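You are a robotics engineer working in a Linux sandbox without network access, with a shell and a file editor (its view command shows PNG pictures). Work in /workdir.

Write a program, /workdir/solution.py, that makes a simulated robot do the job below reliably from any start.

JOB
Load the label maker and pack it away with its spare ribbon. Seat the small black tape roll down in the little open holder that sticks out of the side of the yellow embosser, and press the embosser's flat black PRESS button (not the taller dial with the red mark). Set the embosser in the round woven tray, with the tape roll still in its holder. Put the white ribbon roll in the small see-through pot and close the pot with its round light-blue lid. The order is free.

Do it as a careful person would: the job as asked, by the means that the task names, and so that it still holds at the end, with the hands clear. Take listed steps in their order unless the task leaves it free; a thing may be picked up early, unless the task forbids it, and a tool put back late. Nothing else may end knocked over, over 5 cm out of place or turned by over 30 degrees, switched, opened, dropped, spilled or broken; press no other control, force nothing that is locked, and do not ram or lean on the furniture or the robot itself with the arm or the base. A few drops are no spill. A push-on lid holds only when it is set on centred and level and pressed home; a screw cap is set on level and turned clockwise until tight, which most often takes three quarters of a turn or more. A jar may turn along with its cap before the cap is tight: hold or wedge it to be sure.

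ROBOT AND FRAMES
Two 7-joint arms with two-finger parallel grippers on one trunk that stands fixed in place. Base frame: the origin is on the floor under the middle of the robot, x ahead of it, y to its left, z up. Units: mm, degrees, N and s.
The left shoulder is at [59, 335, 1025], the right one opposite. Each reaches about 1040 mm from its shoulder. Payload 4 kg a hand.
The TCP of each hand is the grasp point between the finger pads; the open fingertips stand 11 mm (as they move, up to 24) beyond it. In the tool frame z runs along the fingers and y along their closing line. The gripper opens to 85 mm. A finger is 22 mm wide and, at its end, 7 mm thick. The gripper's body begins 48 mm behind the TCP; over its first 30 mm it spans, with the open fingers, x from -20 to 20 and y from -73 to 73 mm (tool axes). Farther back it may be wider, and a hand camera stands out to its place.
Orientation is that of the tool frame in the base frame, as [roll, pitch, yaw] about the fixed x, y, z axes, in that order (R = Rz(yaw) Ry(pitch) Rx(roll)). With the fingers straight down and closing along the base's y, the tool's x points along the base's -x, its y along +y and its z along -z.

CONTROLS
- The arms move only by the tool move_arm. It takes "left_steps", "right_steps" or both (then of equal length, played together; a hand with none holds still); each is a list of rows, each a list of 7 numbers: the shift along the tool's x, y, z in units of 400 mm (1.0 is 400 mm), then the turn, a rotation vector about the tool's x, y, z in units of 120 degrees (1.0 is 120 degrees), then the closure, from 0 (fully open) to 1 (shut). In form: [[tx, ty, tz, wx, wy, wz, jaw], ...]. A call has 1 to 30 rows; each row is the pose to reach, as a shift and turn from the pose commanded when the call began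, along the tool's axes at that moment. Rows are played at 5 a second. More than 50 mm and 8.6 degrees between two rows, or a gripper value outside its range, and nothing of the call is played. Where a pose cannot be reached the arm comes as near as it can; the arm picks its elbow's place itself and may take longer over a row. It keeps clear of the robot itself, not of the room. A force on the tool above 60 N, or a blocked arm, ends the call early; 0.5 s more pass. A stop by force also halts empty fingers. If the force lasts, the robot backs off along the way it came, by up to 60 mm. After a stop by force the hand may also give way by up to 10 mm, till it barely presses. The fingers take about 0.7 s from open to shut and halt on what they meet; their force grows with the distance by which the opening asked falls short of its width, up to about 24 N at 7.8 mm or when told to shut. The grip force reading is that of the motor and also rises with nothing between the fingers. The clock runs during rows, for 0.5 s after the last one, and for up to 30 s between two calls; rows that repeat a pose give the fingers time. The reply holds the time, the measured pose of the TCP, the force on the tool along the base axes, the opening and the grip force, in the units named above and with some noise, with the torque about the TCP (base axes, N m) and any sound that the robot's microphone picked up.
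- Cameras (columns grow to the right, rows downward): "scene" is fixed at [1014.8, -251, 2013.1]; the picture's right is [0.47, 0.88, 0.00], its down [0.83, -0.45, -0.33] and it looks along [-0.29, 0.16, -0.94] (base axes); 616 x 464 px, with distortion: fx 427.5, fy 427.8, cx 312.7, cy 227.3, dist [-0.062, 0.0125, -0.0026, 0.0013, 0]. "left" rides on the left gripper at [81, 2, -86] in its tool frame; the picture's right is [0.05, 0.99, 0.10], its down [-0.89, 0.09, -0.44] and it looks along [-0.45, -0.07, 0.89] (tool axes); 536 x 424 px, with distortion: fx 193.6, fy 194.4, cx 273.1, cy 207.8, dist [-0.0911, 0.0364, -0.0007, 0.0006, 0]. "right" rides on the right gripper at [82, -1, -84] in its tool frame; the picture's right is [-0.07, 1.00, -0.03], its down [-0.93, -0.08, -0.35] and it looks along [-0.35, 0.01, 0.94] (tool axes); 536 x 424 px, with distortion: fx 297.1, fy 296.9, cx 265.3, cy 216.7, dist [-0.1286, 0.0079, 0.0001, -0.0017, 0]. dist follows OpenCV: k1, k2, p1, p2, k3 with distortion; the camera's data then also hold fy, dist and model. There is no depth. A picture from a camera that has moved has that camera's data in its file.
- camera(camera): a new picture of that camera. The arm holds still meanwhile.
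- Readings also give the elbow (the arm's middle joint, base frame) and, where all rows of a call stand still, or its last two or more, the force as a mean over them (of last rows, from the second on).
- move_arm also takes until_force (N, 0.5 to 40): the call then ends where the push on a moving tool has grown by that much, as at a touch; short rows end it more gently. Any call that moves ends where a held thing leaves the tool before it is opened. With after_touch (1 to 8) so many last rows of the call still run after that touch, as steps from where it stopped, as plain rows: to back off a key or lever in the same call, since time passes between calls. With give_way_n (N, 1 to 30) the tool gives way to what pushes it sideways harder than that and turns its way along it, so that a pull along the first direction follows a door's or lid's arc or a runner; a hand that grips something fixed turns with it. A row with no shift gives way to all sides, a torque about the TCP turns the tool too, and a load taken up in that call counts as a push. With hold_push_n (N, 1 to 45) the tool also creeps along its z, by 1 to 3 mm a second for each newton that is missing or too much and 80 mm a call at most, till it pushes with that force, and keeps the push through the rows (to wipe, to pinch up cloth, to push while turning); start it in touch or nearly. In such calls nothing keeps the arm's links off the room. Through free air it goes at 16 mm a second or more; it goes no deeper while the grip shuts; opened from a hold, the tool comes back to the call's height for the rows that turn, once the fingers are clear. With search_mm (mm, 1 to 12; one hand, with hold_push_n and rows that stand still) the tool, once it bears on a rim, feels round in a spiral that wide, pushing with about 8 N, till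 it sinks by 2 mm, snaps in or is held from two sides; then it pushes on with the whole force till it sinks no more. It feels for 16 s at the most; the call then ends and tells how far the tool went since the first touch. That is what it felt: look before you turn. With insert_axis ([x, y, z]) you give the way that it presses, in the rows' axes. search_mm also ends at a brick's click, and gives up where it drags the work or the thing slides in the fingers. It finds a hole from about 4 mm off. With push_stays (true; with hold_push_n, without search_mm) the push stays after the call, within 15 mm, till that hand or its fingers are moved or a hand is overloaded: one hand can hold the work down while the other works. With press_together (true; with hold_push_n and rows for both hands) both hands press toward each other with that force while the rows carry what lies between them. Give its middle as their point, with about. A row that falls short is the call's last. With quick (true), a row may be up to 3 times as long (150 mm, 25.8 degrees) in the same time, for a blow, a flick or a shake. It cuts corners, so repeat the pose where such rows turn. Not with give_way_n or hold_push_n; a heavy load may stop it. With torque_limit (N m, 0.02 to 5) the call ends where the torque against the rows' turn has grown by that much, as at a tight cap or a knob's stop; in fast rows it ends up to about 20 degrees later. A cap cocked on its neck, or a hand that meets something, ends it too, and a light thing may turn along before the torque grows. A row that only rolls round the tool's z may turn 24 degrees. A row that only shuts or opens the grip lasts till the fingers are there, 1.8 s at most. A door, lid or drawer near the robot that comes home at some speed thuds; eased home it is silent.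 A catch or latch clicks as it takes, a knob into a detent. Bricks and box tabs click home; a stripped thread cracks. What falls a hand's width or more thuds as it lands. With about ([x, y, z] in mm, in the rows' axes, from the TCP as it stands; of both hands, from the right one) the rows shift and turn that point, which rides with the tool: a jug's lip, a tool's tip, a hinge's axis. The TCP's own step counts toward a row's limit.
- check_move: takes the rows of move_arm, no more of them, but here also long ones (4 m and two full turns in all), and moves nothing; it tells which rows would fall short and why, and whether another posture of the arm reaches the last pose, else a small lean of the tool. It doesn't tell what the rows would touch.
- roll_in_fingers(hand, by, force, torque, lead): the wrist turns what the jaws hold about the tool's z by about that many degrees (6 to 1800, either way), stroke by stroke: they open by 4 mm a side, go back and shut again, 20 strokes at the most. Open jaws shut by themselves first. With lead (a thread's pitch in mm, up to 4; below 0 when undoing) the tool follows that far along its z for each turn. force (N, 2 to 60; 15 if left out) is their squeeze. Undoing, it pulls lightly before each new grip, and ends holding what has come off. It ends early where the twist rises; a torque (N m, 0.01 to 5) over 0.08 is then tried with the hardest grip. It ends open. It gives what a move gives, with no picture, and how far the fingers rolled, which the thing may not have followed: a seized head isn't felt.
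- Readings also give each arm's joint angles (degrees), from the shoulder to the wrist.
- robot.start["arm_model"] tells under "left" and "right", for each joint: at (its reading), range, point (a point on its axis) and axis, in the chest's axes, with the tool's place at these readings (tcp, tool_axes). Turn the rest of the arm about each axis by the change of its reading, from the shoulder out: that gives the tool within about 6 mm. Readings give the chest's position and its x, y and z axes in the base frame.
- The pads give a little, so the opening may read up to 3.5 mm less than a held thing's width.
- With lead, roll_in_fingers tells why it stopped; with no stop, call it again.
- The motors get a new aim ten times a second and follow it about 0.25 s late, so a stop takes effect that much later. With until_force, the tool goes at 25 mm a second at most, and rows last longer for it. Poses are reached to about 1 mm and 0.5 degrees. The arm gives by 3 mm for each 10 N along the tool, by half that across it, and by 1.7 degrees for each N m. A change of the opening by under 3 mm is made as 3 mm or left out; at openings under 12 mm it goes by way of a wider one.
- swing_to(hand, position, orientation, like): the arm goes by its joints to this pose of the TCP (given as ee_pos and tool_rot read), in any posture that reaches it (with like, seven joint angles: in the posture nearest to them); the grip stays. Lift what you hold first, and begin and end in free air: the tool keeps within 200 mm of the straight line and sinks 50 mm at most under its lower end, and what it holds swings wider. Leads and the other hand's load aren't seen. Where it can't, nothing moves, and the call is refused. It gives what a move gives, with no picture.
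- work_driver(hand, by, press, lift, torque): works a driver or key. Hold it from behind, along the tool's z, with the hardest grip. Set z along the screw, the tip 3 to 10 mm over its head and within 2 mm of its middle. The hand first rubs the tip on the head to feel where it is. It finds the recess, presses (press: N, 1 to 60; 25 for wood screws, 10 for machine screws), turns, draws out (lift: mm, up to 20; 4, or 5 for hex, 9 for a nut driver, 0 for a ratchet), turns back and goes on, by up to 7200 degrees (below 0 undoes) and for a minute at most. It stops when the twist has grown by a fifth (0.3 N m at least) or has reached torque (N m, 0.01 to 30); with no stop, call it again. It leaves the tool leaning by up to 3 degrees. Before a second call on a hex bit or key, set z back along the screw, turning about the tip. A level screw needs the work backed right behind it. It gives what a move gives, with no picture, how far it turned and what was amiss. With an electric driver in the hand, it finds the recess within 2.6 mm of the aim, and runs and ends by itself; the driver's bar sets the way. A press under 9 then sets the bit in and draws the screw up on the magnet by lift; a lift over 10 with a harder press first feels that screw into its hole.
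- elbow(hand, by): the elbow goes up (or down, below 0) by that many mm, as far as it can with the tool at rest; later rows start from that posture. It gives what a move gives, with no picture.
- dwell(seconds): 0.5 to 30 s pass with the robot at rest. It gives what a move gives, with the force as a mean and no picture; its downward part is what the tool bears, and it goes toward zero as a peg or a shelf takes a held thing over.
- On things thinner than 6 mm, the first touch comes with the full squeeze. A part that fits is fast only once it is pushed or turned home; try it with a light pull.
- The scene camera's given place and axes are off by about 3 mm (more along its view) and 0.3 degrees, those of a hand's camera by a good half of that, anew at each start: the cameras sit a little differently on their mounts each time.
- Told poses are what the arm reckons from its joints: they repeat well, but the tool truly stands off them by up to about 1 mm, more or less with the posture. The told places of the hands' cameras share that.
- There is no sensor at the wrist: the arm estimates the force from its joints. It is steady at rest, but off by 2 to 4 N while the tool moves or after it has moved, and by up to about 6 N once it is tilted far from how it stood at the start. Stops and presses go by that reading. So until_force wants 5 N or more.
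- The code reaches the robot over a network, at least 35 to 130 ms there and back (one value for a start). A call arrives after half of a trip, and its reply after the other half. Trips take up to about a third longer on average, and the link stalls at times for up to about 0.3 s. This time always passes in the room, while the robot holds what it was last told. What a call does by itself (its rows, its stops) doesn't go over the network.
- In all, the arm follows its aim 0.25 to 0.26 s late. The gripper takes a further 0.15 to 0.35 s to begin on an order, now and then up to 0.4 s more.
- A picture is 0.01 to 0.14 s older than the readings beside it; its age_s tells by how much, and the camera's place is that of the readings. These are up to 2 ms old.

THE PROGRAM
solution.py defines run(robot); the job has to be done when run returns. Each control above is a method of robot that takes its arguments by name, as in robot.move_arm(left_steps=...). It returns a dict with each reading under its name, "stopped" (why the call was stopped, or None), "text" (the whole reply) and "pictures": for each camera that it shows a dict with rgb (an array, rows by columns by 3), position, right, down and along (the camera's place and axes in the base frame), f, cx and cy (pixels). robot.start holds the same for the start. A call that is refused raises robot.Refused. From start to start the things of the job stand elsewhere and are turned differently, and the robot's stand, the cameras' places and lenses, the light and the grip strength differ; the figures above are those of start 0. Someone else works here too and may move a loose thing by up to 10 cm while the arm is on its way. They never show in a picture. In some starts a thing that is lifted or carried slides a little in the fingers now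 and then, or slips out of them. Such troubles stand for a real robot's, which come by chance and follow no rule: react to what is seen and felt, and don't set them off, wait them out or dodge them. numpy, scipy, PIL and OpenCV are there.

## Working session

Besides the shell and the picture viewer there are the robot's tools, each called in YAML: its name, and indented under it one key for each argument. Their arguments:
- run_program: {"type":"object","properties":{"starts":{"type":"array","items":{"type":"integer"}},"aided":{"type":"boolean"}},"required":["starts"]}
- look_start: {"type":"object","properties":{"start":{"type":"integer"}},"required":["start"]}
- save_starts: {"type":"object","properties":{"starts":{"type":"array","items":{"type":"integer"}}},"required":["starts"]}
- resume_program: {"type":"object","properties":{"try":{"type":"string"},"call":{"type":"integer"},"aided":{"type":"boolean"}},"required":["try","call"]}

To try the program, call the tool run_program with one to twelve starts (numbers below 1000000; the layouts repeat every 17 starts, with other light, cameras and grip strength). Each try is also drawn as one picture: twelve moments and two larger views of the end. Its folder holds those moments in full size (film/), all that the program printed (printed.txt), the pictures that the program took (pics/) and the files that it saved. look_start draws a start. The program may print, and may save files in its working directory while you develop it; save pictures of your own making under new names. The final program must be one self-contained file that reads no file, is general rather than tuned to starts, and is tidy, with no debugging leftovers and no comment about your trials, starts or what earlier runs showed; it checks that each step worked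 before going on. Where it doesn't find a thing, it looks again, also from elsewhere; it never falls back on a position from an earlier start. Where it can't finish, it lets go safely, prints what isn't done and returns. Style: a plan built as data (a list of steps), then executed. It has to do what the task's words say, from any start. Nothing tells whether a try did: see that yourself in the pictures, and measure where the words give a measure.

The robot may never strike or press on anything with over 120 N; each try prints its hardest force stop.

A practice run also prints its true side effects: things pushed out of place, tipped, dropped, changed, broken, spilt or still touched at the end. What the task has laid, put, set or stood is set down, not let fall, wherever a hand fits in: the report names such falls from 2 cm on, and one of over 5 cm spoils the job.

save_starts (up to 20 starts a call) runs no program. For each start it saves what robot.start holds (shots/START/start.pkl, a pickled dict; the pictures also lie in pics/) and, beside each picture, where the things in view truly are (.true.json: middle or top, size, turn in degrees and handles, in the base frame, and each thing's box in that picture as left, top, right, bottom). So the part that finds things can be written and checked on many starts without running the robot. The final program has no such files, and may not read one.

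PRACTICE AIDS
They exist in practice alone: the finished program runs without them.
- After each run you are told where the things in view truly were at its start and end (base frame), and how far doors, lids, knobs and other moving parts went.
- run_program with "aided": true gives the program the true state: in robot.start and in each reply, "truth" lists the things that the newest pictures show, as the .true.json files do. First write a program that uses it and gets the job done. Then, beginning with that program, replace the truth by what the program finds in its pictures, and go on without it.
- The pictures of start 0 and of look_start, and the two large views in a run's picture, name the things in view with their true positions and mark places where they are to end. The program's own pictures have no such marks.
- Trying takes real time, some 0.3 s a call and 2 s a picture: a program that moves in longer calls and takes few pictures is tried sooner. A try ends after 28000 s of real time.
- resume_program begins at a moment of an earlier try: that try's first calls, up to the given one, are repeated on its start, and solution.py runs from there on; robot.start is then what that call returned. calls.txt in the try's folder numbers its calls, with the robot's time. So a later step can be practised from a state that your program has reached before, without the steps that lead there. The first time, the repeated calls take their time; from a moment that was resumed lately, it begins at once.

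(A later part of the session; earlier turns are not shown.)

View /workdir/dev/m1.png

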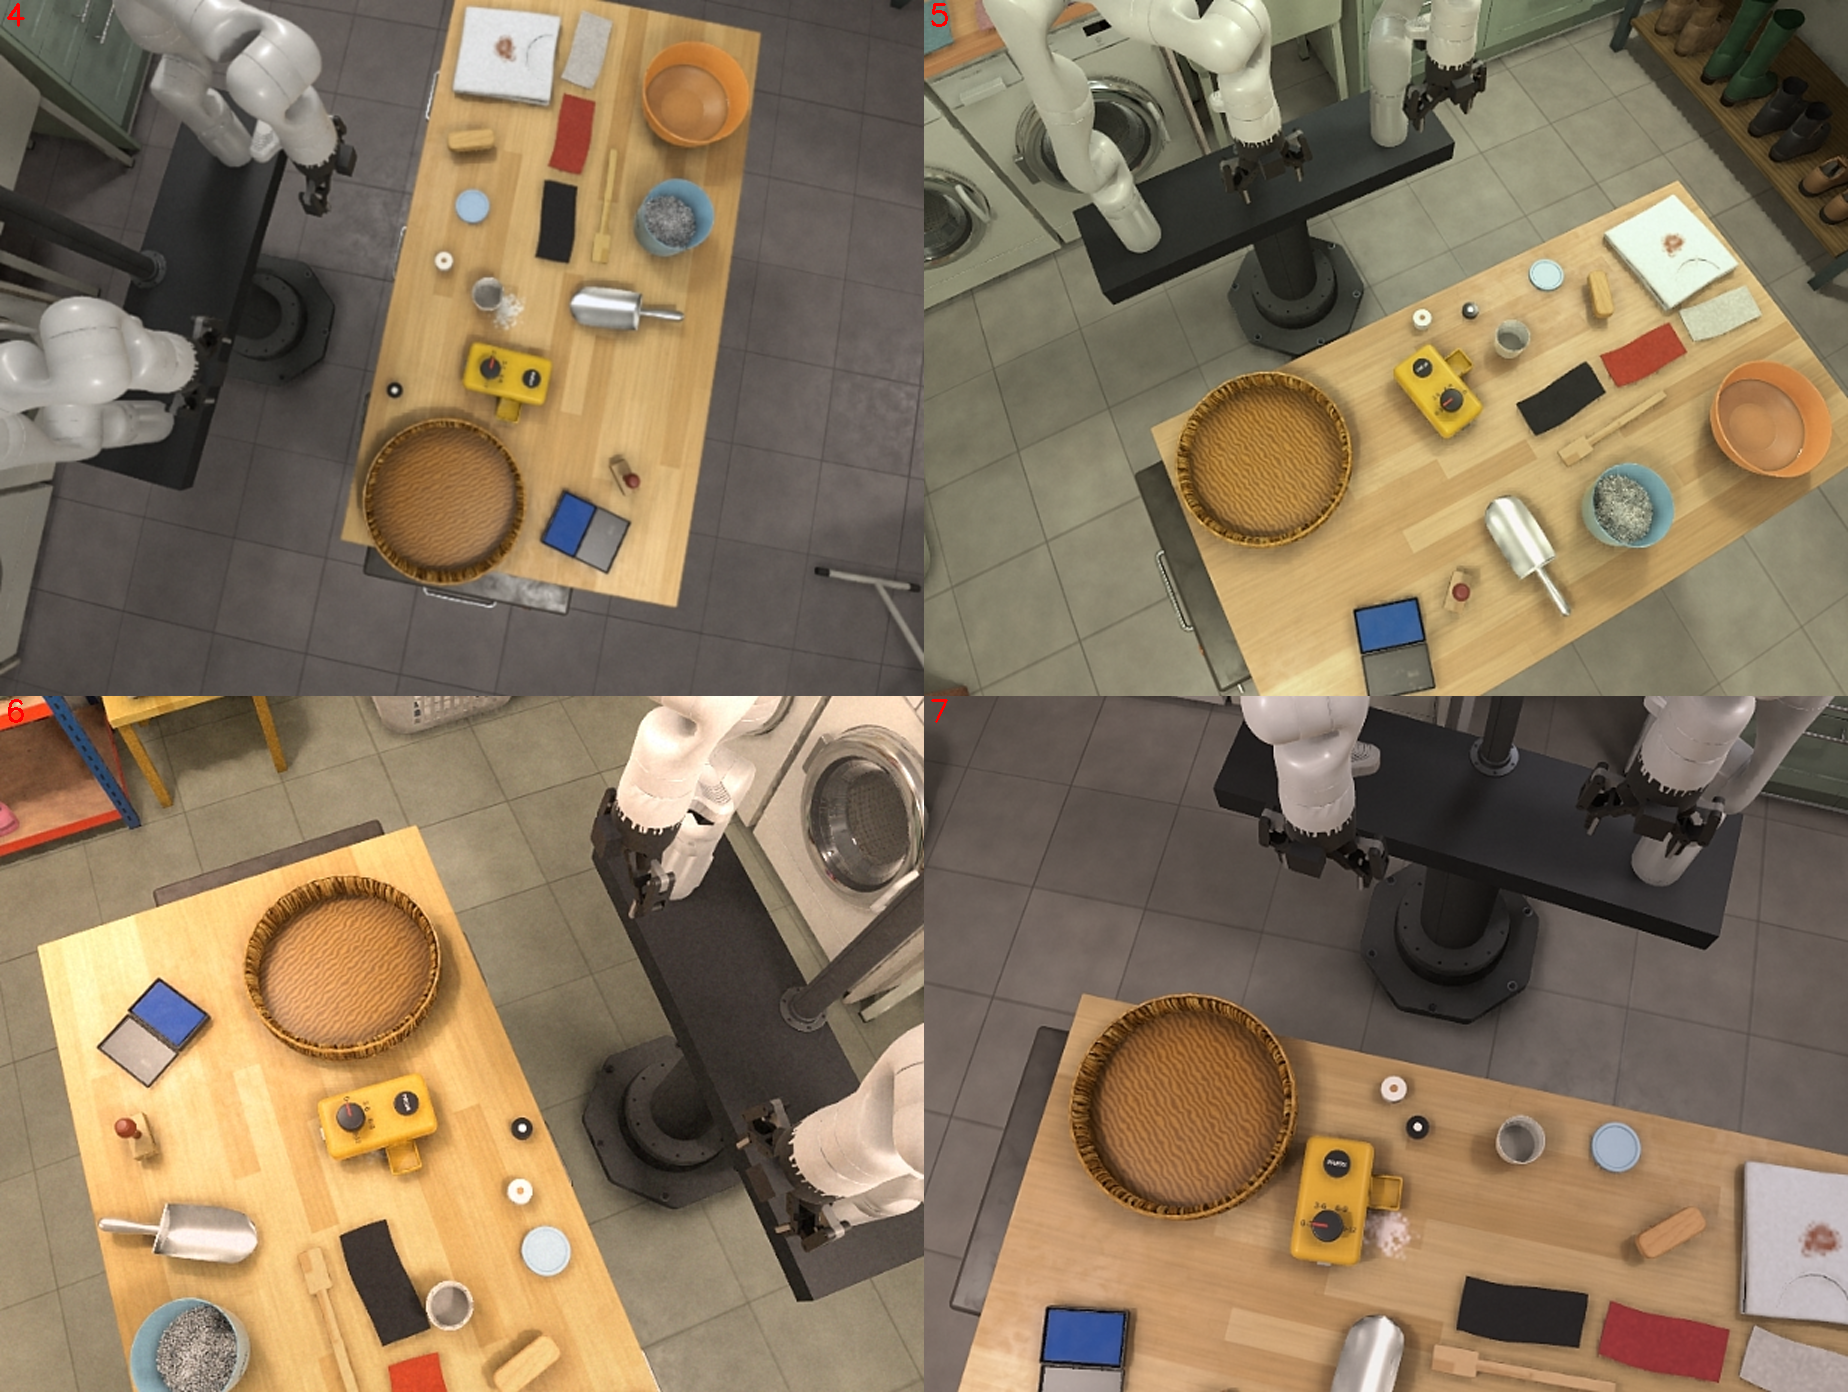

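View /workdir/dev/m2.png

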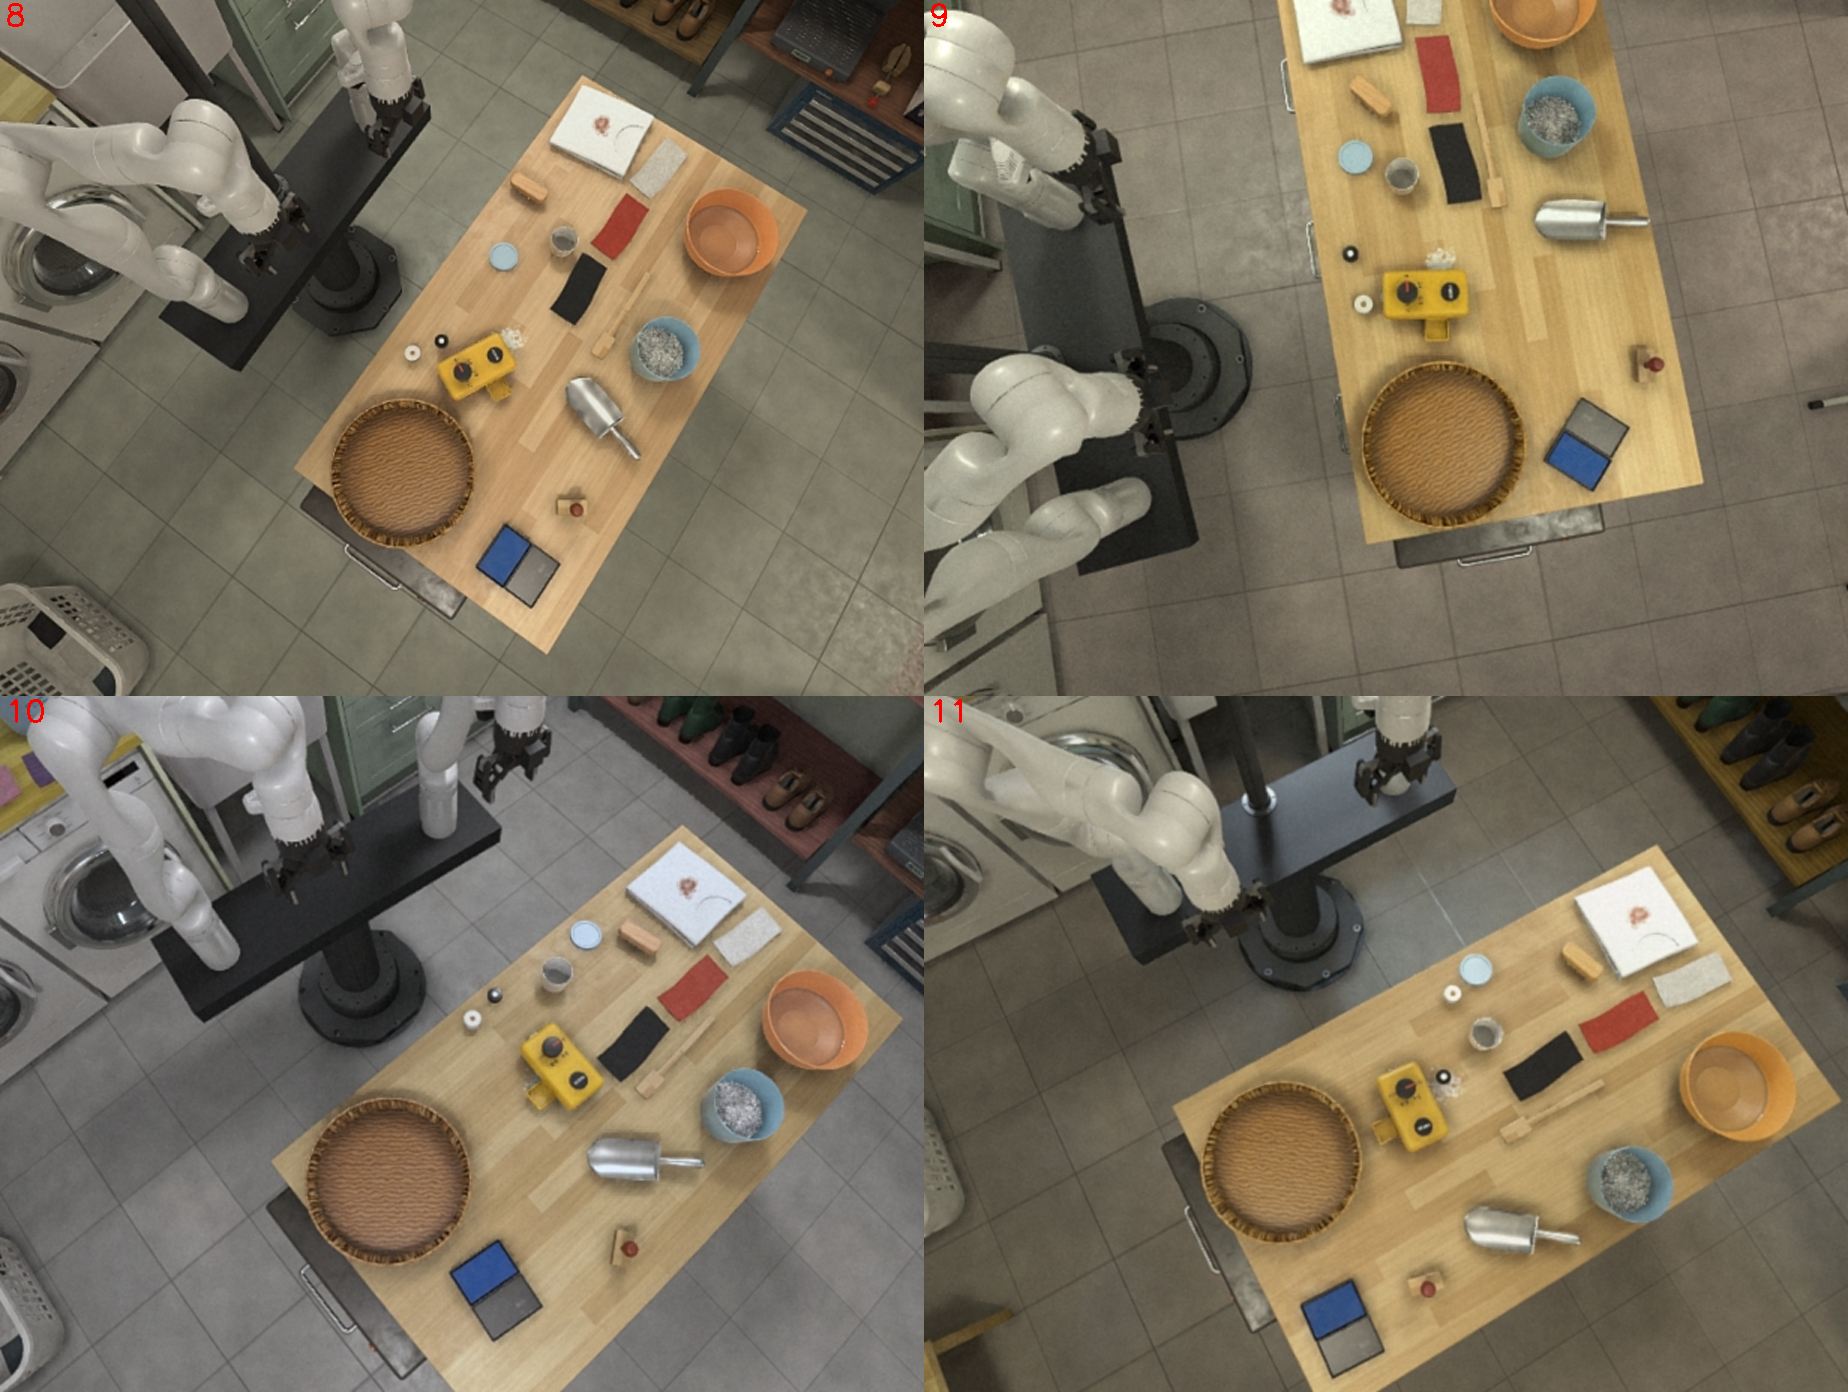

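View /workdir/dev/m3.png

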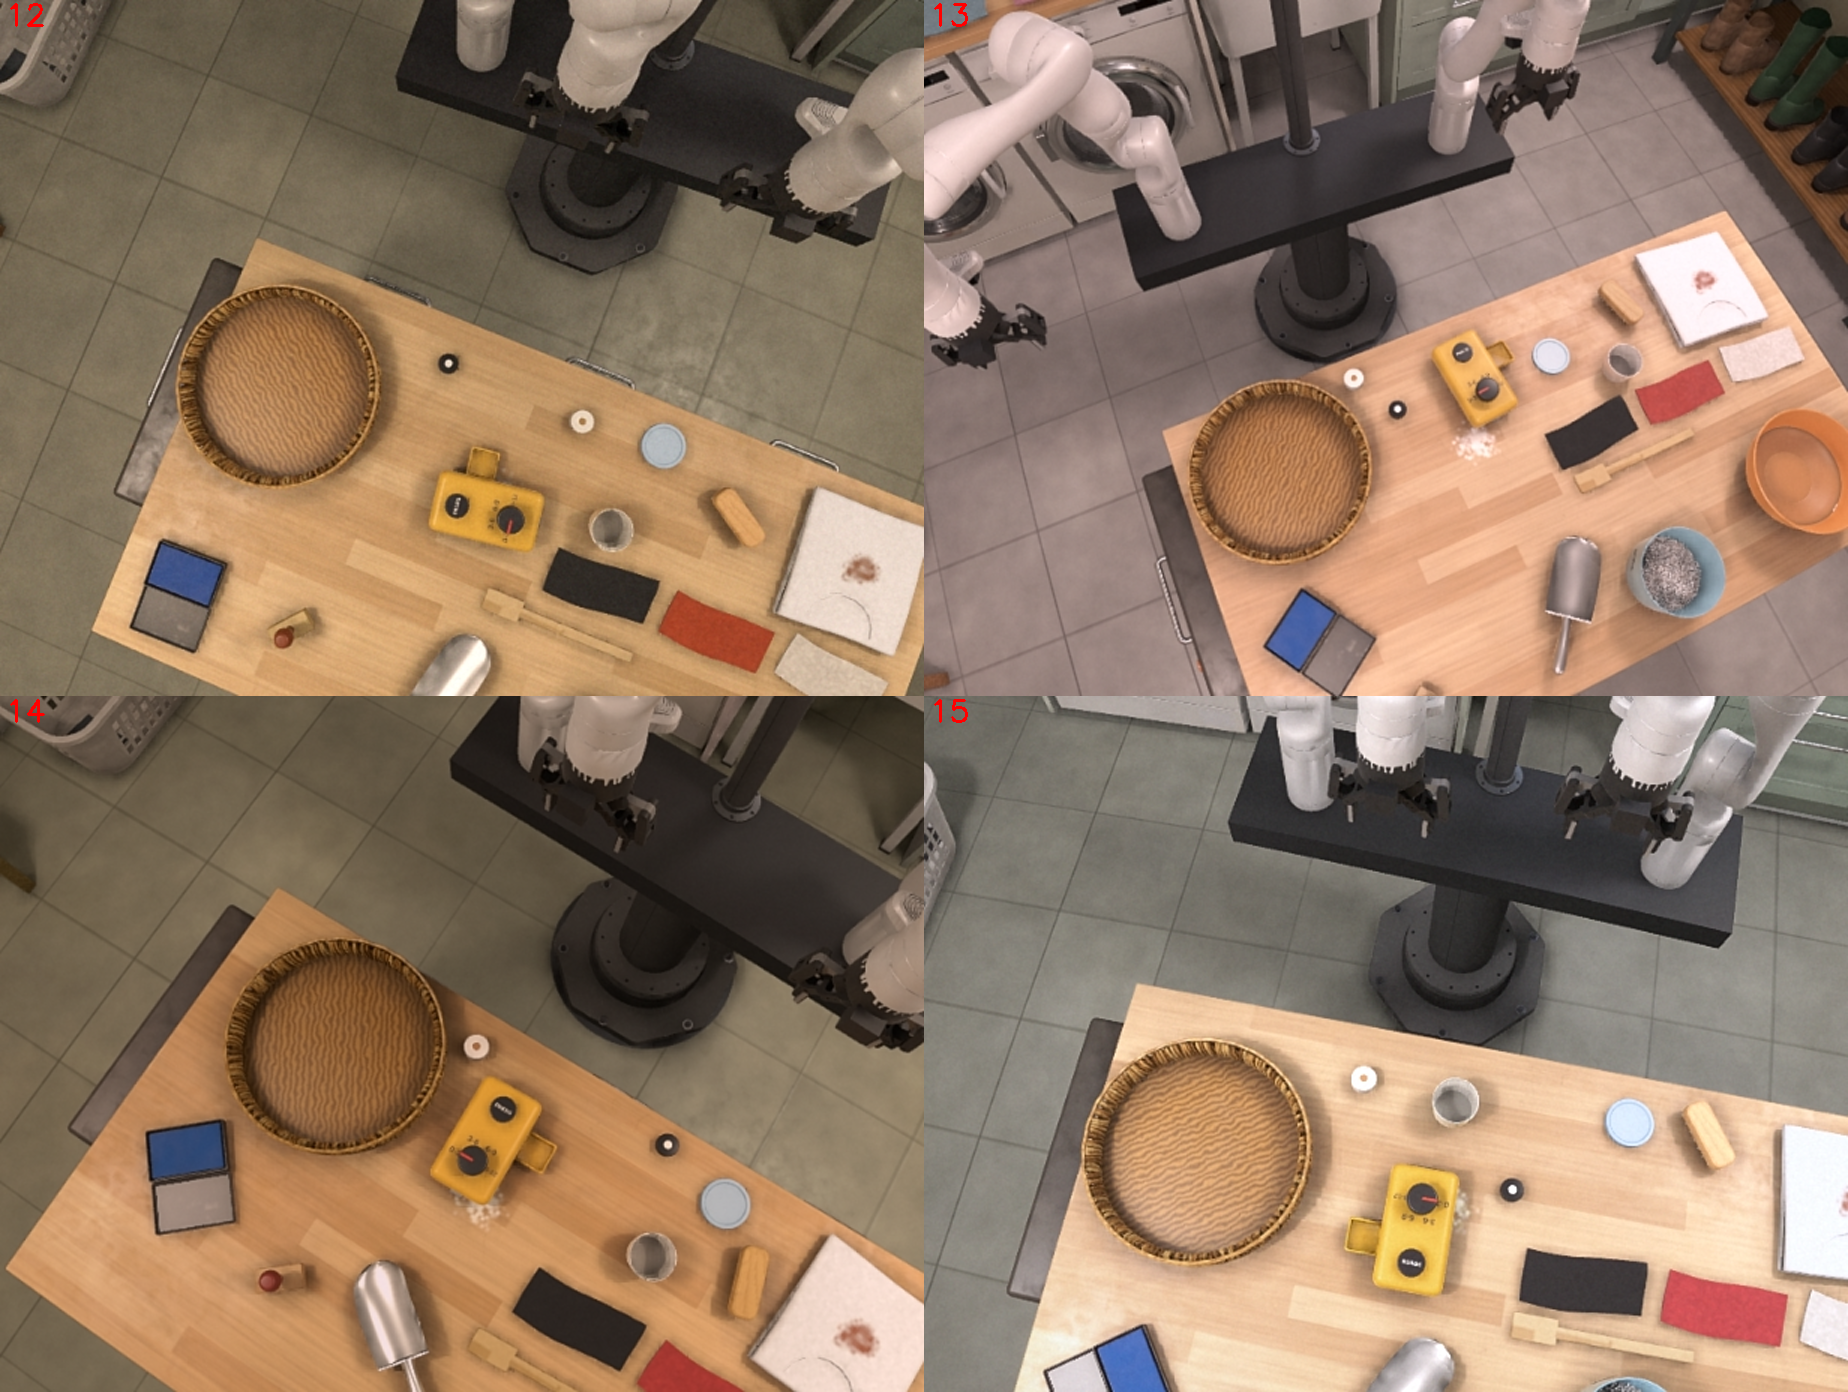

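View /workdir/dev/m4.png

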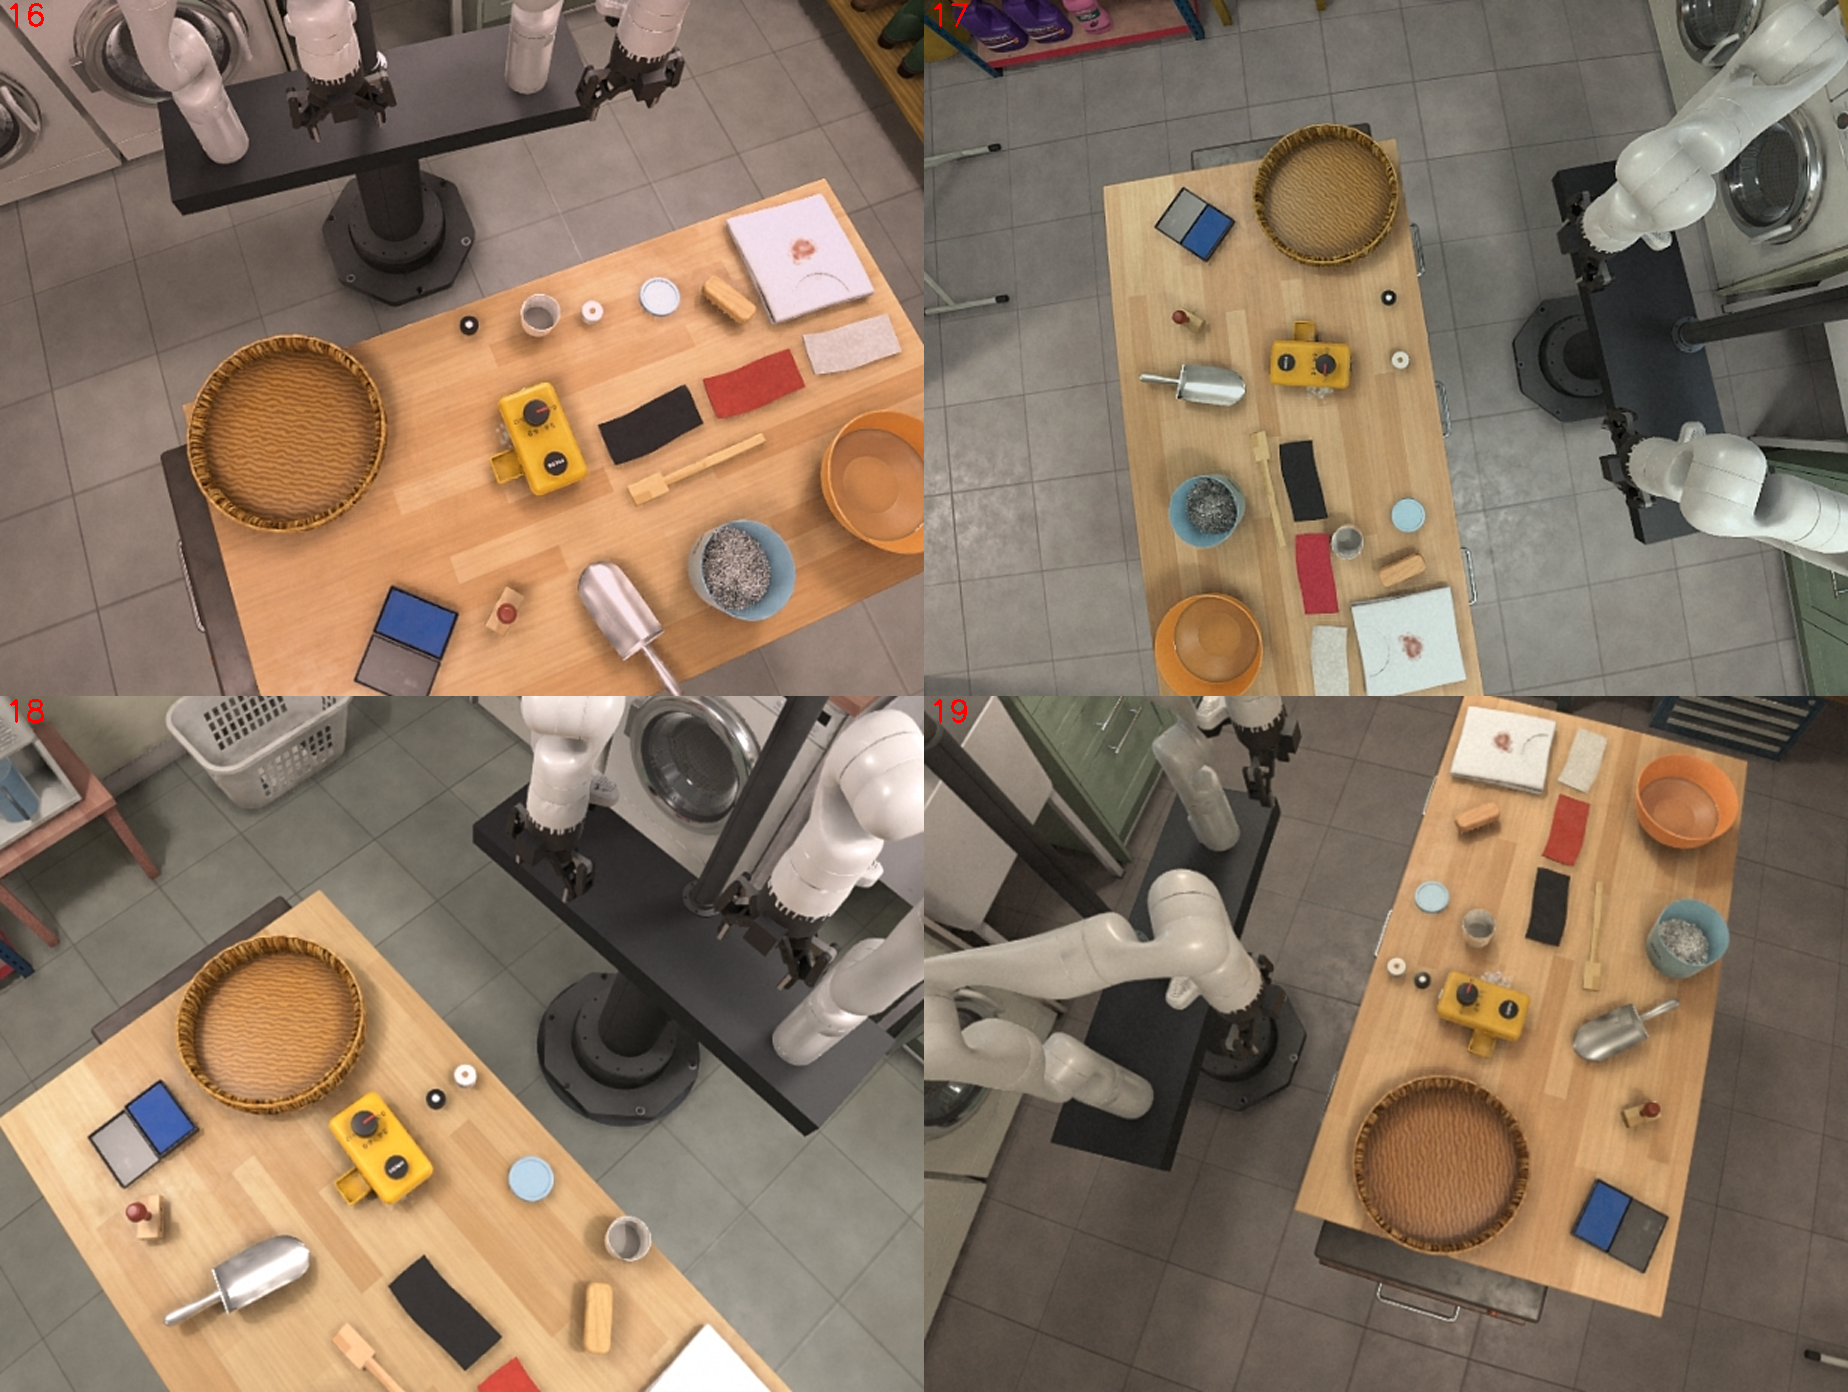

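```bash
cd /workdir && cat > dev/tab.py <<'E'
import json,pickle,numpy as np
for s in range(20):
    t=json.load(open(f'shots/{s}/pics/000_scene.true.json'))['things']
    d=pickle.load(open(f'shots/{s}/start.pkl','rb'))
    p=d['pictures']
    print('==',s,d['left_ee_pos'],d['right_ee_pos'],p['scene']['position'],p['scene']['f'],p['left']['f'],p['right']['f'],p['scene']['rgb'].shape,p['left']['rgb'].shape)
    for x in t:
        print('   ',x['name'].ljust(28),x.get('centre',x.get('top')),x.get('size',''),x.get('yaw',''),x.get('tilt',''),x.get('foot_top_z',''),x.get('now',''))
E
python3 dev/tab.py
```

```text
== 0 [423.1, 179.8, 1142.5] [413.7, -200.3, 1142.4] [1014.8 -251.  2013.1] 427.5 193.6 297.1 (464, 616, 3) (424, 536, 3)
    embossing tape roll          [639.0, -203.0, 910.0] [32.0, 32.0, 12.0] 17.0 0 [904.0, 916.0] 
    tape embosser tape bay       [825.0, -166.0, 913.0] [36.0, 36.0] -105.0   
    tape embosser press button   [866.0, -108.0, 953.0]     -0.0
    tape embosser                [817.0, -118.0, 927.0] [133.0, 160.0, 45.0] -105.0 0 [904.0, 949.0] 
    seagrass tray                [725.0, -442.0, 928.0] [306.0, 306.0, 48.0] -8.0 0 [904.0, 952.0] 
    ribbon roll                  [641.0, -70.0, 914.0] [35.0, 35.0, 20.0] 81.0 0 [904.0, 924.0] 
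    weaning pot                  [815.0, 263.0, 928.0] [62.0, 62.0, 47.0] 95.0 0 [904.0, 951.0] 
    lid                          [689.0, 242.0, 909.0] [70.0, 70.0, 10.0] -123.0 0 [904.0, 914.0] 
    stain brush                  [722.0, 342.0, 921.0] [95.0, 36.0, 34.0] 13.0 0 [904.0, 938.0] 
    tape embosser size wheel     [788.0, -88.0, 960.0]     0.0
== 1 [388.9, 245.3, 1137.4] [344.1, -533.7, 1175.7] [ 710.5 -328.5 2055.7] 373.0 235.6 233.3 (464, 616, 3) (424, 536, 3)
    embossing tape roll          [664.0, -14.0, 905.0] [32.0, 32.0, 12.0] -80.0 0 [899.0, 911.0] 
    tape embosser tape bay       [848.0, 5.0, 908.0] [36.0, 36.0] -5.0   
    tape embosser press button   [784.0, 35.0, 948.0]     -0.0
    tape embosser                [802.0, -11.0, 922.0] [133.0, 160.0, 45.0] -5.0 0 [899.0, 944.0] 
    seagrass tray                [774.0, -291.0, 923.0] [306.0, 306.0, 48.0] -3.0 0 [899.0, 947.0] 
    ribbon roll                  [605.0, -9.0, 909.0] [35.0, 35.0, 20.0] -93.0 0 [899.0, 919.0] 
    weaning pot                  [609.0, 341.0, 923.0] [62.0, 62.0, 47.0] -18.0 0 [899.0, 946.0] 
    lid                          [643.0, 180.0, 904.0] [70.0, 70.0, 10.0] -111.0 0 [899.0, 909.0] 
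    stain brush                  [716.0, 386.0, 916.0] [95.0, 36.0, 34.0] 40.0 0 [899.0, 933.0] 
== 2 [353.0, 128.9, 1200.4] [345.4, -148.4, 1200.0] [ 660.5 -324.  2025.8] 379.7 224.8 234.2 (464, 616, 3) (424, 536, 3)
    embossing tape roll          [621.0, -11.0, 913.0] [32.0, 32.0, 12.0] 77.0 0 [907.0, 919.0] 
    tape embosser tape bay       [754.0, -113.0, 916.0] [36.0, 36.0] -97.0   
    tape embosser press button   [787.0, -51.0, 955.0]     -0.0
    tape embosser                [740.0, -66.0, 929.0] [133.0, 160.0, 45.0] -97.0 0 [907.0, 952.0] 
    seagrass tray                [720.0, -344.0, 931.0] [306.0, 306.0, 48.0] 151.0 0 [907.0, 955.0] 
    ribbon roll                  [568.0, 2.0, 917.0] [35.0, 35.0, 20.0] -82.0 0 [907.0, 927.0] 
    weaning pot                  [706.0, 107.0, 931.0] [62.0, 62.0, 47.0] -123.0 0 [907.0, 954.0] 
    lid                          [604.0, 169.0, 912.0] [70.0, 70.0, 10.0] -109.0 0 [907.0, 916.0] 
    tape embosser size wheel     [708.0, -41.0, 963.0]     0.0
== 3 [294.5, 233.7, 1231.2] [459.2, -18.7, 1140.0] [ 465.6  336.4 2001.4] 454.6 229.8 218.7 (464, 616, 3) (424, 536, 3)
    embossing tape roll          [698.0, 234.0, 907.0] [32.0, 32.0, 12.0] -159.0 0 [901.0, 913.0] 
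    tape embosser tape bay       [837.0, 57.0, 910.0] [36.0, 36.0] -82.0   
    tape embosser press button   [853.0, 126.0, 950.0]     -0.0
    tape embosser                [811.0, 99.0, 924.0] [133.0, 160.0, 45.0] -82.0 0 [901.0, 946.0] 
    seagrass tray                [780.0, -171.0, 925.0] [306.0, 306.0, 48.0] 110.0 0 [901.0, 949.0] 
    ribbon roll                  [579.0, 203.0, 911.0] [35.0, 35.0, 20.0] 120.0 0 [901.0, 921.0] 
    weaning pot                  [715.0, 361.0, 925.0] [62.0, 62.0, 47.0] -7.0 0 [901.0, 948.0] 
    tape embosser size wheel     [773.0, 115.0, 957.0]     0.0
== 4 [424.6, 177.0, 1138.5] [339.4, -161.8, 1171.3] [ 695.5 -119.6 2032.1] 383.1 230.8 222.2 (464, 616, 3) (424, 536, 3)
    embossing tape roll          [588.0, -125.0, 906.0] [32.0, 32.0, 12.0] 180.0 0 [900.0, 912.0] 
    tape embosser tape bay       [812.0, -107.0, 909.0] [36.0, 36.0] -89.0   
    tape embosser press button   [836.0, -41.0, 949.0]     -0.0
    tape embosser                [791.0, -63.0, 923.0] [133.0, 160.0, 45.0] -89.0 0 [900.0, 945.0] 
    seagrass tray                [733.0, -300.0, 924.0] [306.0, 306.0, 48.0] -94.0 0 [900.0, 948.0] 
    ribbon roll                  [618.0, 145.0, 910.0] [35.0, 35.0, 20.0] 138.0 0 [900.0, 920.0] 
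    weaning pot                  [718.0, 97.0, 924.0] [62.0, 62.0, 47.0] 19.0 0 [900.0, 948.0] 
    lid                          [645.0, 271.0, 905.0] [70.0, 70.0, 10.0] -48.0 0 [900.0, 910.0] 
    stain brush                  [610.0, 397.0, 917.0] [95.0, 36.0, 34.0] 20.0 0 [900.0, 934.0] 
    tape embosser size wheel     [756.0, -42.0, 956.0]     0.0
== 5 [374.3, 267.1, 1143.9] [371.9, -55.7, 1144.0] [1018.4 -181.9 1999.7] 414.9 247.1 241.6 (464, 616, 3) (424, 536, 3)
    embossing tape roll          [643.0, 202.0, 912.0] [32.0, 32.0, 12.0] 101.0 0 [906.0, 918.0] 
    tape embosser tape bay       [729.0, 125.0, 915.0] [36.0, 36.0] 100.0   
    tape embosser press button   [717.0, 55.0, 954.0]     -0.0
    tape embosser                [757.0, 84.0, 928.0] [133.0, 160.0, 45.0] 100.0 0 [906.0, 951.0] 
    seagrass tray                [731.0, -263.0, 930.0] [306.0, 306.0, 48.0] -120.0 0 [906.0, 954.0] 
    ribbon roll                  [619.0, 110.0, 916.0] [35.0, 35.0, 20.0] 141.0 0 [906.0, 926.0] 
    weaning pot                  [737.0, 233.0, 929.0] [62.0, 62.0, 47.0] -17.0 0 [906.0, 953.0] 
    lid                          [644.0, 377.0, 911.0] [70.0, 70.0, 10.0] -127.0 0 [906.0, 915.0] 
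== 6 [365.6, 277.4, 1214.4] [358.1, -116.7, 1198.2] [ 713.3  295.4 1970. ] 493.8 224.7 218.7 (464, 616, 3) (424, 536, 3)
    embossing tape roll          [539.0, 76.0, 912.0] [32.0, 32.0, 12.0] 148.0 0 [906.0, 918.0] 
    tape embosser tape bay       [716.0, 61.0, 915.0] [36.0, 36.0] 88.0   
    tape embosser press button   [689.0, -4.0, 955.0]     -0.0
    tape embosser                [735.0, 16.0, 929.0] [133.0, 160.0, 45.0] 88.0 0 [906.0, 951.0] 
    seagrass tray                [713.0, -256.0, 930.0] [306.0, 306.0, 48.0] -104.0 0 [906.0, 954.0] 
    ribbon roll                  [575.0, 163.0, 916.0] [35.0, 35.0, 20.0] 97.0 0 [906.0, 926.0] 
    weaning pot                  [719.0, 277.0, 930.0] [62.0, 62.0, 47.0] 4.0 0 [906.0, 954.0] 
    lid                          [568.0, 251.0, 911.0] [70.0, 70.0, 10.0] -98.0 0 [906.0, 916.0] 
    stain brush                  [647.0, 382.0, 923.0] [95.0, 36.0, 34.0] 17.0 0 [906.0, 940.0] 
== 7 [320.1, 198.6, 1196.0] [441.1, -128.6, 1139.2] [ 845.4   61.7 1982.8] 534.5 228.0 198.5 (464, 616, 3) (424, 536, 3)
    embossing tape roll          [662.0, 65.0, 907.0] [32.0, 32.0, 12.0] -22.0 0 [901.0, 913.0] 
    tape embosser tape bay       [760.0, 48.0, 910.0] [36.0, 36.0] 100.0   
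    tape embosser press button   [747.0, -21.0, 949.0]     -0.0
    tape embosser                [787.0, 8.0, 923.0] [133.0, 160.0, 45.0] 100.0 0 [901.0, 946.0] 
    seagrass tray                [733.0, -245.0, 925.0] [306.0, 306.0, 48.0] 97.0 0 [901.0, 949.0] 
    ribbon roll                  [623.0, 18.0, 911.0] [35.0, 35.0, 20.0] -118.0 0 [901.0, 921.0] 
    weaning pot                  [642.0, 199.0, 924.0] [62.0, 62.0, 47.0] -85.0 0 [901.0, 948.0] 
    lid                          [605.0, 332.0, 905.0] [70.0, 70.0, 10.0] -88.0 0 [901.0, 910.0] 
    tape embosser size wheel     [825.0, -7.0, 957.0]     0.0
== 8 [356.7, 119.9, 1187.3] [329.2, -181.6, 1211.1] [ 771.6 -299.2 2050.6] 342.5 199.2 205.4 (464, 616, 3) (424, 536, 3)
    embossing tape roll          [606.0, -128.0, 915.0] [32.0, 32.0, 12.0] -47.0 0 [909.0, 921.0] 
    tape embosser tape bay       [773.0, -149.0, 918.0] [36.0, 36.0] -28.0   
    tape embosser press button   [726.0, -96.0, 957.0]     -0.0
    tape embosser                [724.0, -146.0, 931.0] [133.0, 160.0, 45.0] -28.0 0 [909.0, 954.0] 
    seagrass tray                [698.0, -408.0, 933.0] [306.0, 306.0, 48.0] -82.0 0 [909.0, 957.0] 
    ribbon roll                  [569.0, -187.0, 919.0] [35.0, 35.0, 20.0] 113.0 0 [909.0, 929.0] 
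    weaning pot                  [715.0, 219.0, 933.0] [62.0, 62.0, 47.0] -127.0 0 [909.0, 956.0] 
    lid                          [615.0, 121.0, 914.0] [70.0, 70.0, 10.0] -123.0 0 [909.0, 918.0] 
    stain brush                  [576.0, 295.0, 926.0] [95.0, 36.0, 34.0] -2.0 0 [909.0, 943.0] 
    tape embosser size wheel     [689.0, -167.0, 965.0]     0.0
== 9 [346.1, 147.2, 1215.7] [333.3, -174.7, 1196.1] [ 655.5 -239.8 2054.3] 403.4 223.8 258.9 (464, 616, 3) (424, 536, 3)
    embossing tape roll          [657.0, 25.0, 899.0] [32.0, 32.0, 12.0] 41.0 0 [893.0, 905.0] 
    tape embosser tape bay       [779.0, -160.0, 902.0] [36.0, 36.0] -103.0   
    tape embosser press button   [818.0, -102.0, 941.0]     -0.0
    tape embosser                [769.0, -112.0, 915.0] [133.0, 160.0, 45.0] -103.0 0 [893.0, 938.0] 
    seagrass tray                [732.0, -369.0, 917.0] [306.0, 306.0, 48.0] -119.0 0 [893.0, 941.0] 
    ribbon roll                  [656.0, -78.0, 903.0] [35.0, 35.0, 20.0] 171.0 0 [893.0, 913.0] 
    weaning pot                  [792.0, 140.0, 917.0] [62.0, 62.0, 47.0] -165.0 0 [893.0, 940.0] 
== 10 [372.6, 269.3, 1199.6] [358.7, -112.8, 1213.4] [ 914.6 -252.4 1995.5] 383.0 195.9 215.4 (464, 616, 3) (424, 536, 3)
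    embossing tape roll          [592.0, 98.0, 906.0] [32.0, 32.0, 12.0] -38.0 0 [900.0, 912.0] 
    tape embosser tape bay       [815.0, 42.0, 909.0] [36.0, 36.0] -88.0   
    tape embosser press button   [838.0, 109.0, 948.0]     -0.0
    tape embosser                [794.0, 86.0, 922.0] [133.0, 160.0, 45.0] -88.0 0 [900.0, 945.0] 
    seagrass tray                [779.0, -288.0, 924.0] [306.0, 306.0, 48.0] -80.0 0 [900.0, 948.0] 
    ribbon roll                  [611.0, 27.0, 910.0] [35.0, 35.0, 20.0] -44.0 0 [900.0, 920.0] 
    weaning pot                  [636.0, 221.0, 924.0] [62.0, 62.0, 47.0] 23.0 0 [900.0, 947.0] 
    lid                          [593.0, 344.0, 905.0] [70.0, 70.0, 10.0] -51.0 0 [900.0, 909.0] 
    stain brush                  [670.0, 427.0, 917.0] [95.0, 36.0, 34.0] 18.0 0 [900.0, 934.0] 
== 11 [351.8, 133.1, 1196.3] [408.5, -211.6, 1132.2] [ 833.5 -210.8 2008.1] 368.3 197.4 265.1 (464, 616, 3) (424, 536, 3)
    embossing tape roll          [793.0, 2.0, 900.0] [32.0, 32.0, 12.0] 180.0 0 [894.0, 906.0] 
    tape embosser tape bay       [825.0, -153.0, 903.0] [36.0, 36.0] -95.0   
    tape embosser press button   [857.0, -90.0, 942.0]     -0.0
    tape embosser                [810.0, -107.0, 916.0] [133.0, 160.0, 45.0] -95.0 0 [894.0, 939.0] 
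    seagrass tray                [776.0, -356.0, 918.0] [306.0, 306.0, 48.0] -82.0 0 [894.0, 942.0] 
    ribbon roll                  [655.0, 107.0, 904.0] [35.0, 35.0, 20.0] -134.0 0 [894.0, 914.0] 
    weaning pot                  [763.0, 115.0, 917.0] [62.0, 62.0, 47.0] -65.0 0 [894.0, 941.0] 
    lid                          [634.0, 181.0, 899.0] [70.0, 70.0, 10.0] -68.0 0 [894.0, 903.0] 
    tape embosser size wheel     [777.0, -82.0, 950.0]     0.0
== 12 [356.1, 121.8, 1168.6] [351.1, -135.0, 1213.4] [ 700.3 -153.2 2046. ] 489.5 234.0 209.2 (464, 616, 3) (424, 536, 3)
    embossing tape roll          [640.0, -191.0, 909.0] [32.0, 32.0, 12.0] 125.0 0 [903.0, 915.0] 
    tape embosser tape bay       [767.0, -92.0, 912.0] [36.0, 36.0] -174.0   
    tape embosser press button   [835.0, -110.0, 951.0]     -0.0
    tape embosser                [809.0, -68.0, 925.0] [133.0, 160.0, 45.0] -174.0 0 [903.0, 948.0] 
    seagrass tray                [756.0, -421.0, 927.0] [306.0, 306.0, 48.0] -85.0 0 [903.0, 951.0] 
    ribbon roll                  [657.0, 30.0, 913.0] [35.0, 35.0, 20.0] -54.0 0 [903.0, 923.0] 
    weaning pot                  [795.0, 117.0, 926.0] [62.0, 62.0, 47.0] 47.0 0 [903.0, 950.0] 
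    lid                          [652.0, 161.0, 908.0] [70.0, 70.0, 10.0] -68.0 0 [903.0, 912.0] 
== 13 [362.7, 281.5, 1162.4] [455.6, -593.0, 1135.9] [ 952.2 -218.9 1994.2] 432.1 214.0 241.5 (464, 616, 3) (424, 536, 3)
    embossing tape roll          [681.0, -57.0, 903.0] [32.0, 32.0, 12.0] 36.0 0 [897.0, 909.0] 
    tape embosser tape bay       [653.0, 150.0, 906.0] [36.0, 36.0] 97.0   
    tape embosser press button   [636.0, 82.0, 946.0]     -0.0
    tape embosser                [678.0, 108.0, 920.0] [133.0, 160.0, 45.0] 97.0 0 [897.0, 942.0] 
    seagrass tray                [714.0, -282.0, 921.0] [306.0, 306.0, 48.0] -176.0 0 [897.0, 945.0] 
    ribbon roll                  [604.0, -110.0, 907.0] [35.0, 35.0, 20.0] -93.0 0 [897.0, 917.0] 
    weaning pot                  [751.0, 348.0, 921.0] [62.0, 62.0, 47.0] 163.0 0 [897.0, 945.0] 
    stain brush                  [642.0, 408.0, 914.0] [95.0, 36.0, 34.0] 17.0 0 [897.0, 931.0] 
    lid                          [687.0, 243.0, 902.0] [70.0, 70.0, 10.0] -78.0 0 [897.0, 907.0] 
== 14 [389.9, 244.3, 1162.3] [360.1, -109.0, 1186.1] [ 787.6   49.6 2007.3] 533.8 219.7 215.3 (464, 616, 3) (424, 536, 3)
    embossing tape roll          [568.0, 193.0, 905.0] [32.0, 32.0, 12.0] 79.0 0 [899.0, 911.0] 
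    tape embosser tape bay       [679.0, 48.0, 908.0] [36.0, 36.0] 94.0   
    tape embosser press button   [658.0, -19.0, 948.0]     -0.0
    tape embosser                [702.0, 5.0, 922.0] [133.0, 160.0, 45.0] 94.0 0 [899.0, 944.0] 
    seagrass tray                [710.0, -263.0, 923.0] [306.0, 306.0, 48.0] -102.0 0 [899.0, 947.0] 
    ribbon roll                  [602.0, -102.0, 909.0] [35.0, 35.0, 20.0] -66.0 0 [899.0, 919.0] 
    weaning pot                  [710.0, 249.0, 923.0] [62.0, 62.0, 47.0] -98.0 0 [899.0, 946.0] 
    lid                          [592.0, 302.0, 904.0] [70.0, 70.0, 10.0] -55.0 0 [899.0, 909.0] 
    stain brush                  [666.0, 377.0, 916.0] [95.0, 36.0, 34.0] 18.0 0 [899.0, 933.0] 
== 15 [347.4, 144.0, 1193.6] [356.4, -118.8, 1145.1] [ 930.1    5.5 2003.4] 541.4 194.5 218.6 (464, 616, 3) (424, 536, 3)
    embossing tape roll          [728.0, 145.0, 913.0] [32.0, 32.0, 12.0] 89.0 0 [907.0, 919.0] 
    tape embosser tape bay       [835.0, -34.0, 916.0] [36.0, 36.0] -86.0   
    tape embosser press button   [855.0, 34.0, 956.0]     -0.0
    tape embosser                [812.0, 10.0, 930.0] [133.0, 160.0, 45.0] -86.0 0 [907.0, 952.0] 
    seagrass tray                [779.0, -276.0, 931.0] [306.0, 306.0, 48.0] 174.0 0 [907.0, 955.0] 
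    ribbon roll                  [627.0, -86.0, 917.0] [35.0, 35.0, 20.0] 72.0 0 [907.0, 927.0] 
    weaning pot                  [635.0, 43.0, 931.0] [62.0, 62.0, 47.0] 165.0 0 [907.0, 955.0] 
    lid                          [597.0, 287.0, 912.0] [70.0, 70.0, 10.0] -121.0 0 [907.0, 917.0] 
    stain brush                  [594.0, 392.0, 924.0] [95.0, 36.0, 34.0] 36.0 0 [907.0, 941.0] 
== 16 [439.0, 321.3, 1143.3] [368.9, -74.3, 1143.0] [ 984.8  -76.1 1994.6] 461.5 224.9 200.9 (464, 616, 3) (424, 536, 3)
    embossing tape roll          [636.0, 39.0, 911.0] [32.0, 32.0, 12.0] -146.0 0 [905.0, 917.0] 
    tape embosser tape bay       [875.0, 34.0, 914.0] [36.0, 36.0] -85.0   
    tape embosser press button   [893.0, 102.0, 953.0]     -0.0
    tape embosser                [850.0, 77.0, 927.0] [133.0, 160.0, 45.0] -85.0 0 [905.0, 950.0] 
    seagrass tray                [737.0, -281.0, 929.0] [306.0, 306.0, 48.0] -69.0 0 [905.0, 953.0] 
    ribbon roll                  [669.0, 242.0, 915.0] [35.0, 35.0, 20.0] 49.0 0 [905.0, 925.0] 
    weaning pot                  [657.0, 152.0, 928.0] [62.0, 62.0, 47.0] 98.0 0 [905.0, 952.0] 
    lid                          [670.0, 364.0, 910.0] [70.0, 70.0, 10.0] -70.0 0 [905.0, 914.0] 
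    stain brush                  [710.0, 468.0, 922.0] [95.0, 36.0, 34.0] 32.0 0 [905.0, 939.0] 
    stained shirt                [665.0, 623.0, 917.0] [190.0, 200.0, 25.0] -89.0 0 [905.0, 930.0] 
== 17 [341.2, 158.3, 1186.2] [337.4, -166.7, 1214.8] [ 649.5   -3.3 2093.6] 382.2 270.2 206.5 (464, 616, 3) (424, 536, 3)
    embossing tape roll          [639.0, -203.0, 910.0] [32.0, 32.0, 12.0] 17.0 0 [904.0, 916.0] 
    tape embosser tape bay       [825.0, -166.0, 913.0] [36.0, 36.0] -105.0   
    tape embosser press button   [866.0, -108.0, 953.0]     -0.0
    tape embosser                [817.0, -118.0, 927.0] [133.0, 160.0, 45.0] -105.0 0 [904.0, 949.0] 
    seagrass tray                [725.0, -442.0, 928.0] [306.0, 306.0, 48.0] -8.0 0 [904.0, 952.0] 
    ribbon roll                  [641.0, -70.0, 914.0] [35.0, 35.0, 20.0] 81.0 0 [904.0, 924.0] 
    weaning pot                  [815.0, 263.0, 928.0] [62.0, 62.0, 47.0] 95.0 0 [904.0, 951.0] 
== 18 [316.1, 204.5, 1237.6] [364.5, -94.3, 1137.5] [ 854.5  272.6 2002. ] 479.8 229.9 233.7 (464, 616, 3) (424, 536, 3)
    embossing tape roll          [664.0, -14.0, 905.0] [32.0, 32.0, 12.0] -80.0 0 [899.0, 911.0] 
    tape embosser tape bay       [848.0, 5.0, 908.0] [36.0, 36.0] -5.0   
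    tape embosser press button   [784.0, 35.0, 948.0]     -0.0
    tape embosser                [802.0, -11.0, 922.0] [133.0, 160.0, 45.0] -5.0 0 [899.0, 944.0] 
    seagrass tray                [774.0, -291.0, 923.0] [306.0, 306.0, 48.0] -3.0 0 [899.0, 947.0] 
    ribbon roll                  [605.0, -9.0, 909.0] [35.0, 35.0, 20.0] -93.0 0 [899.0, 919.0] 
    weaning pot                  [609.0, 341.0, 923.0] [62.0, 62.0, 47.0] -18.0 0 [899.0, 946.0] 
== 19 [333.1, 174.6, 1189.3] [406.6, -214.7, 1145.3] [ 672.5 -448.3 2004.3] 407.6 237.1 203.1 (464, 616, 3) (424, 536, 3)
    embossing tape roll          [621.0, -11.0, 913.0] [32.0, 32.0, 12.0] 77.0 0 [907.0, 919.0] 
    tape embosser tape bay       [754.0, -113.0, 916.0] [36.0, 36.0] -97.0   
    tape embosser press button   [787.0, -51.0, 955.0]     -0.0
    tape embosser                [740.0, -66.0, 929.0] [133.0, 160.0, 45.0] -97.0 0 [907.0, 952.0] 
    seagrass tray                [720.0, -344.0, 931.0] [306.0, 306.0, 48.0] 151.0 0 [907.0, 955.0] 
    ribbon roll                  [568.0, 2.0, 917.0] [35.0, 35.0, 20.0] -82.0 0 [907.0, 927.0] 
    weaning pot                  [706.0, 107.0, 931.0] [62.0, 62.0, 47.0] -123.0 0 [907.0, 954.0] 
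    lid                          [604.0, 169.0, 912.0] [70.0, 70.0, 10.0] -109.0 0 [907.0, 916.0] 
    tape embosser size wheel     [708.0, -40.0, 963.0]     0.0
```

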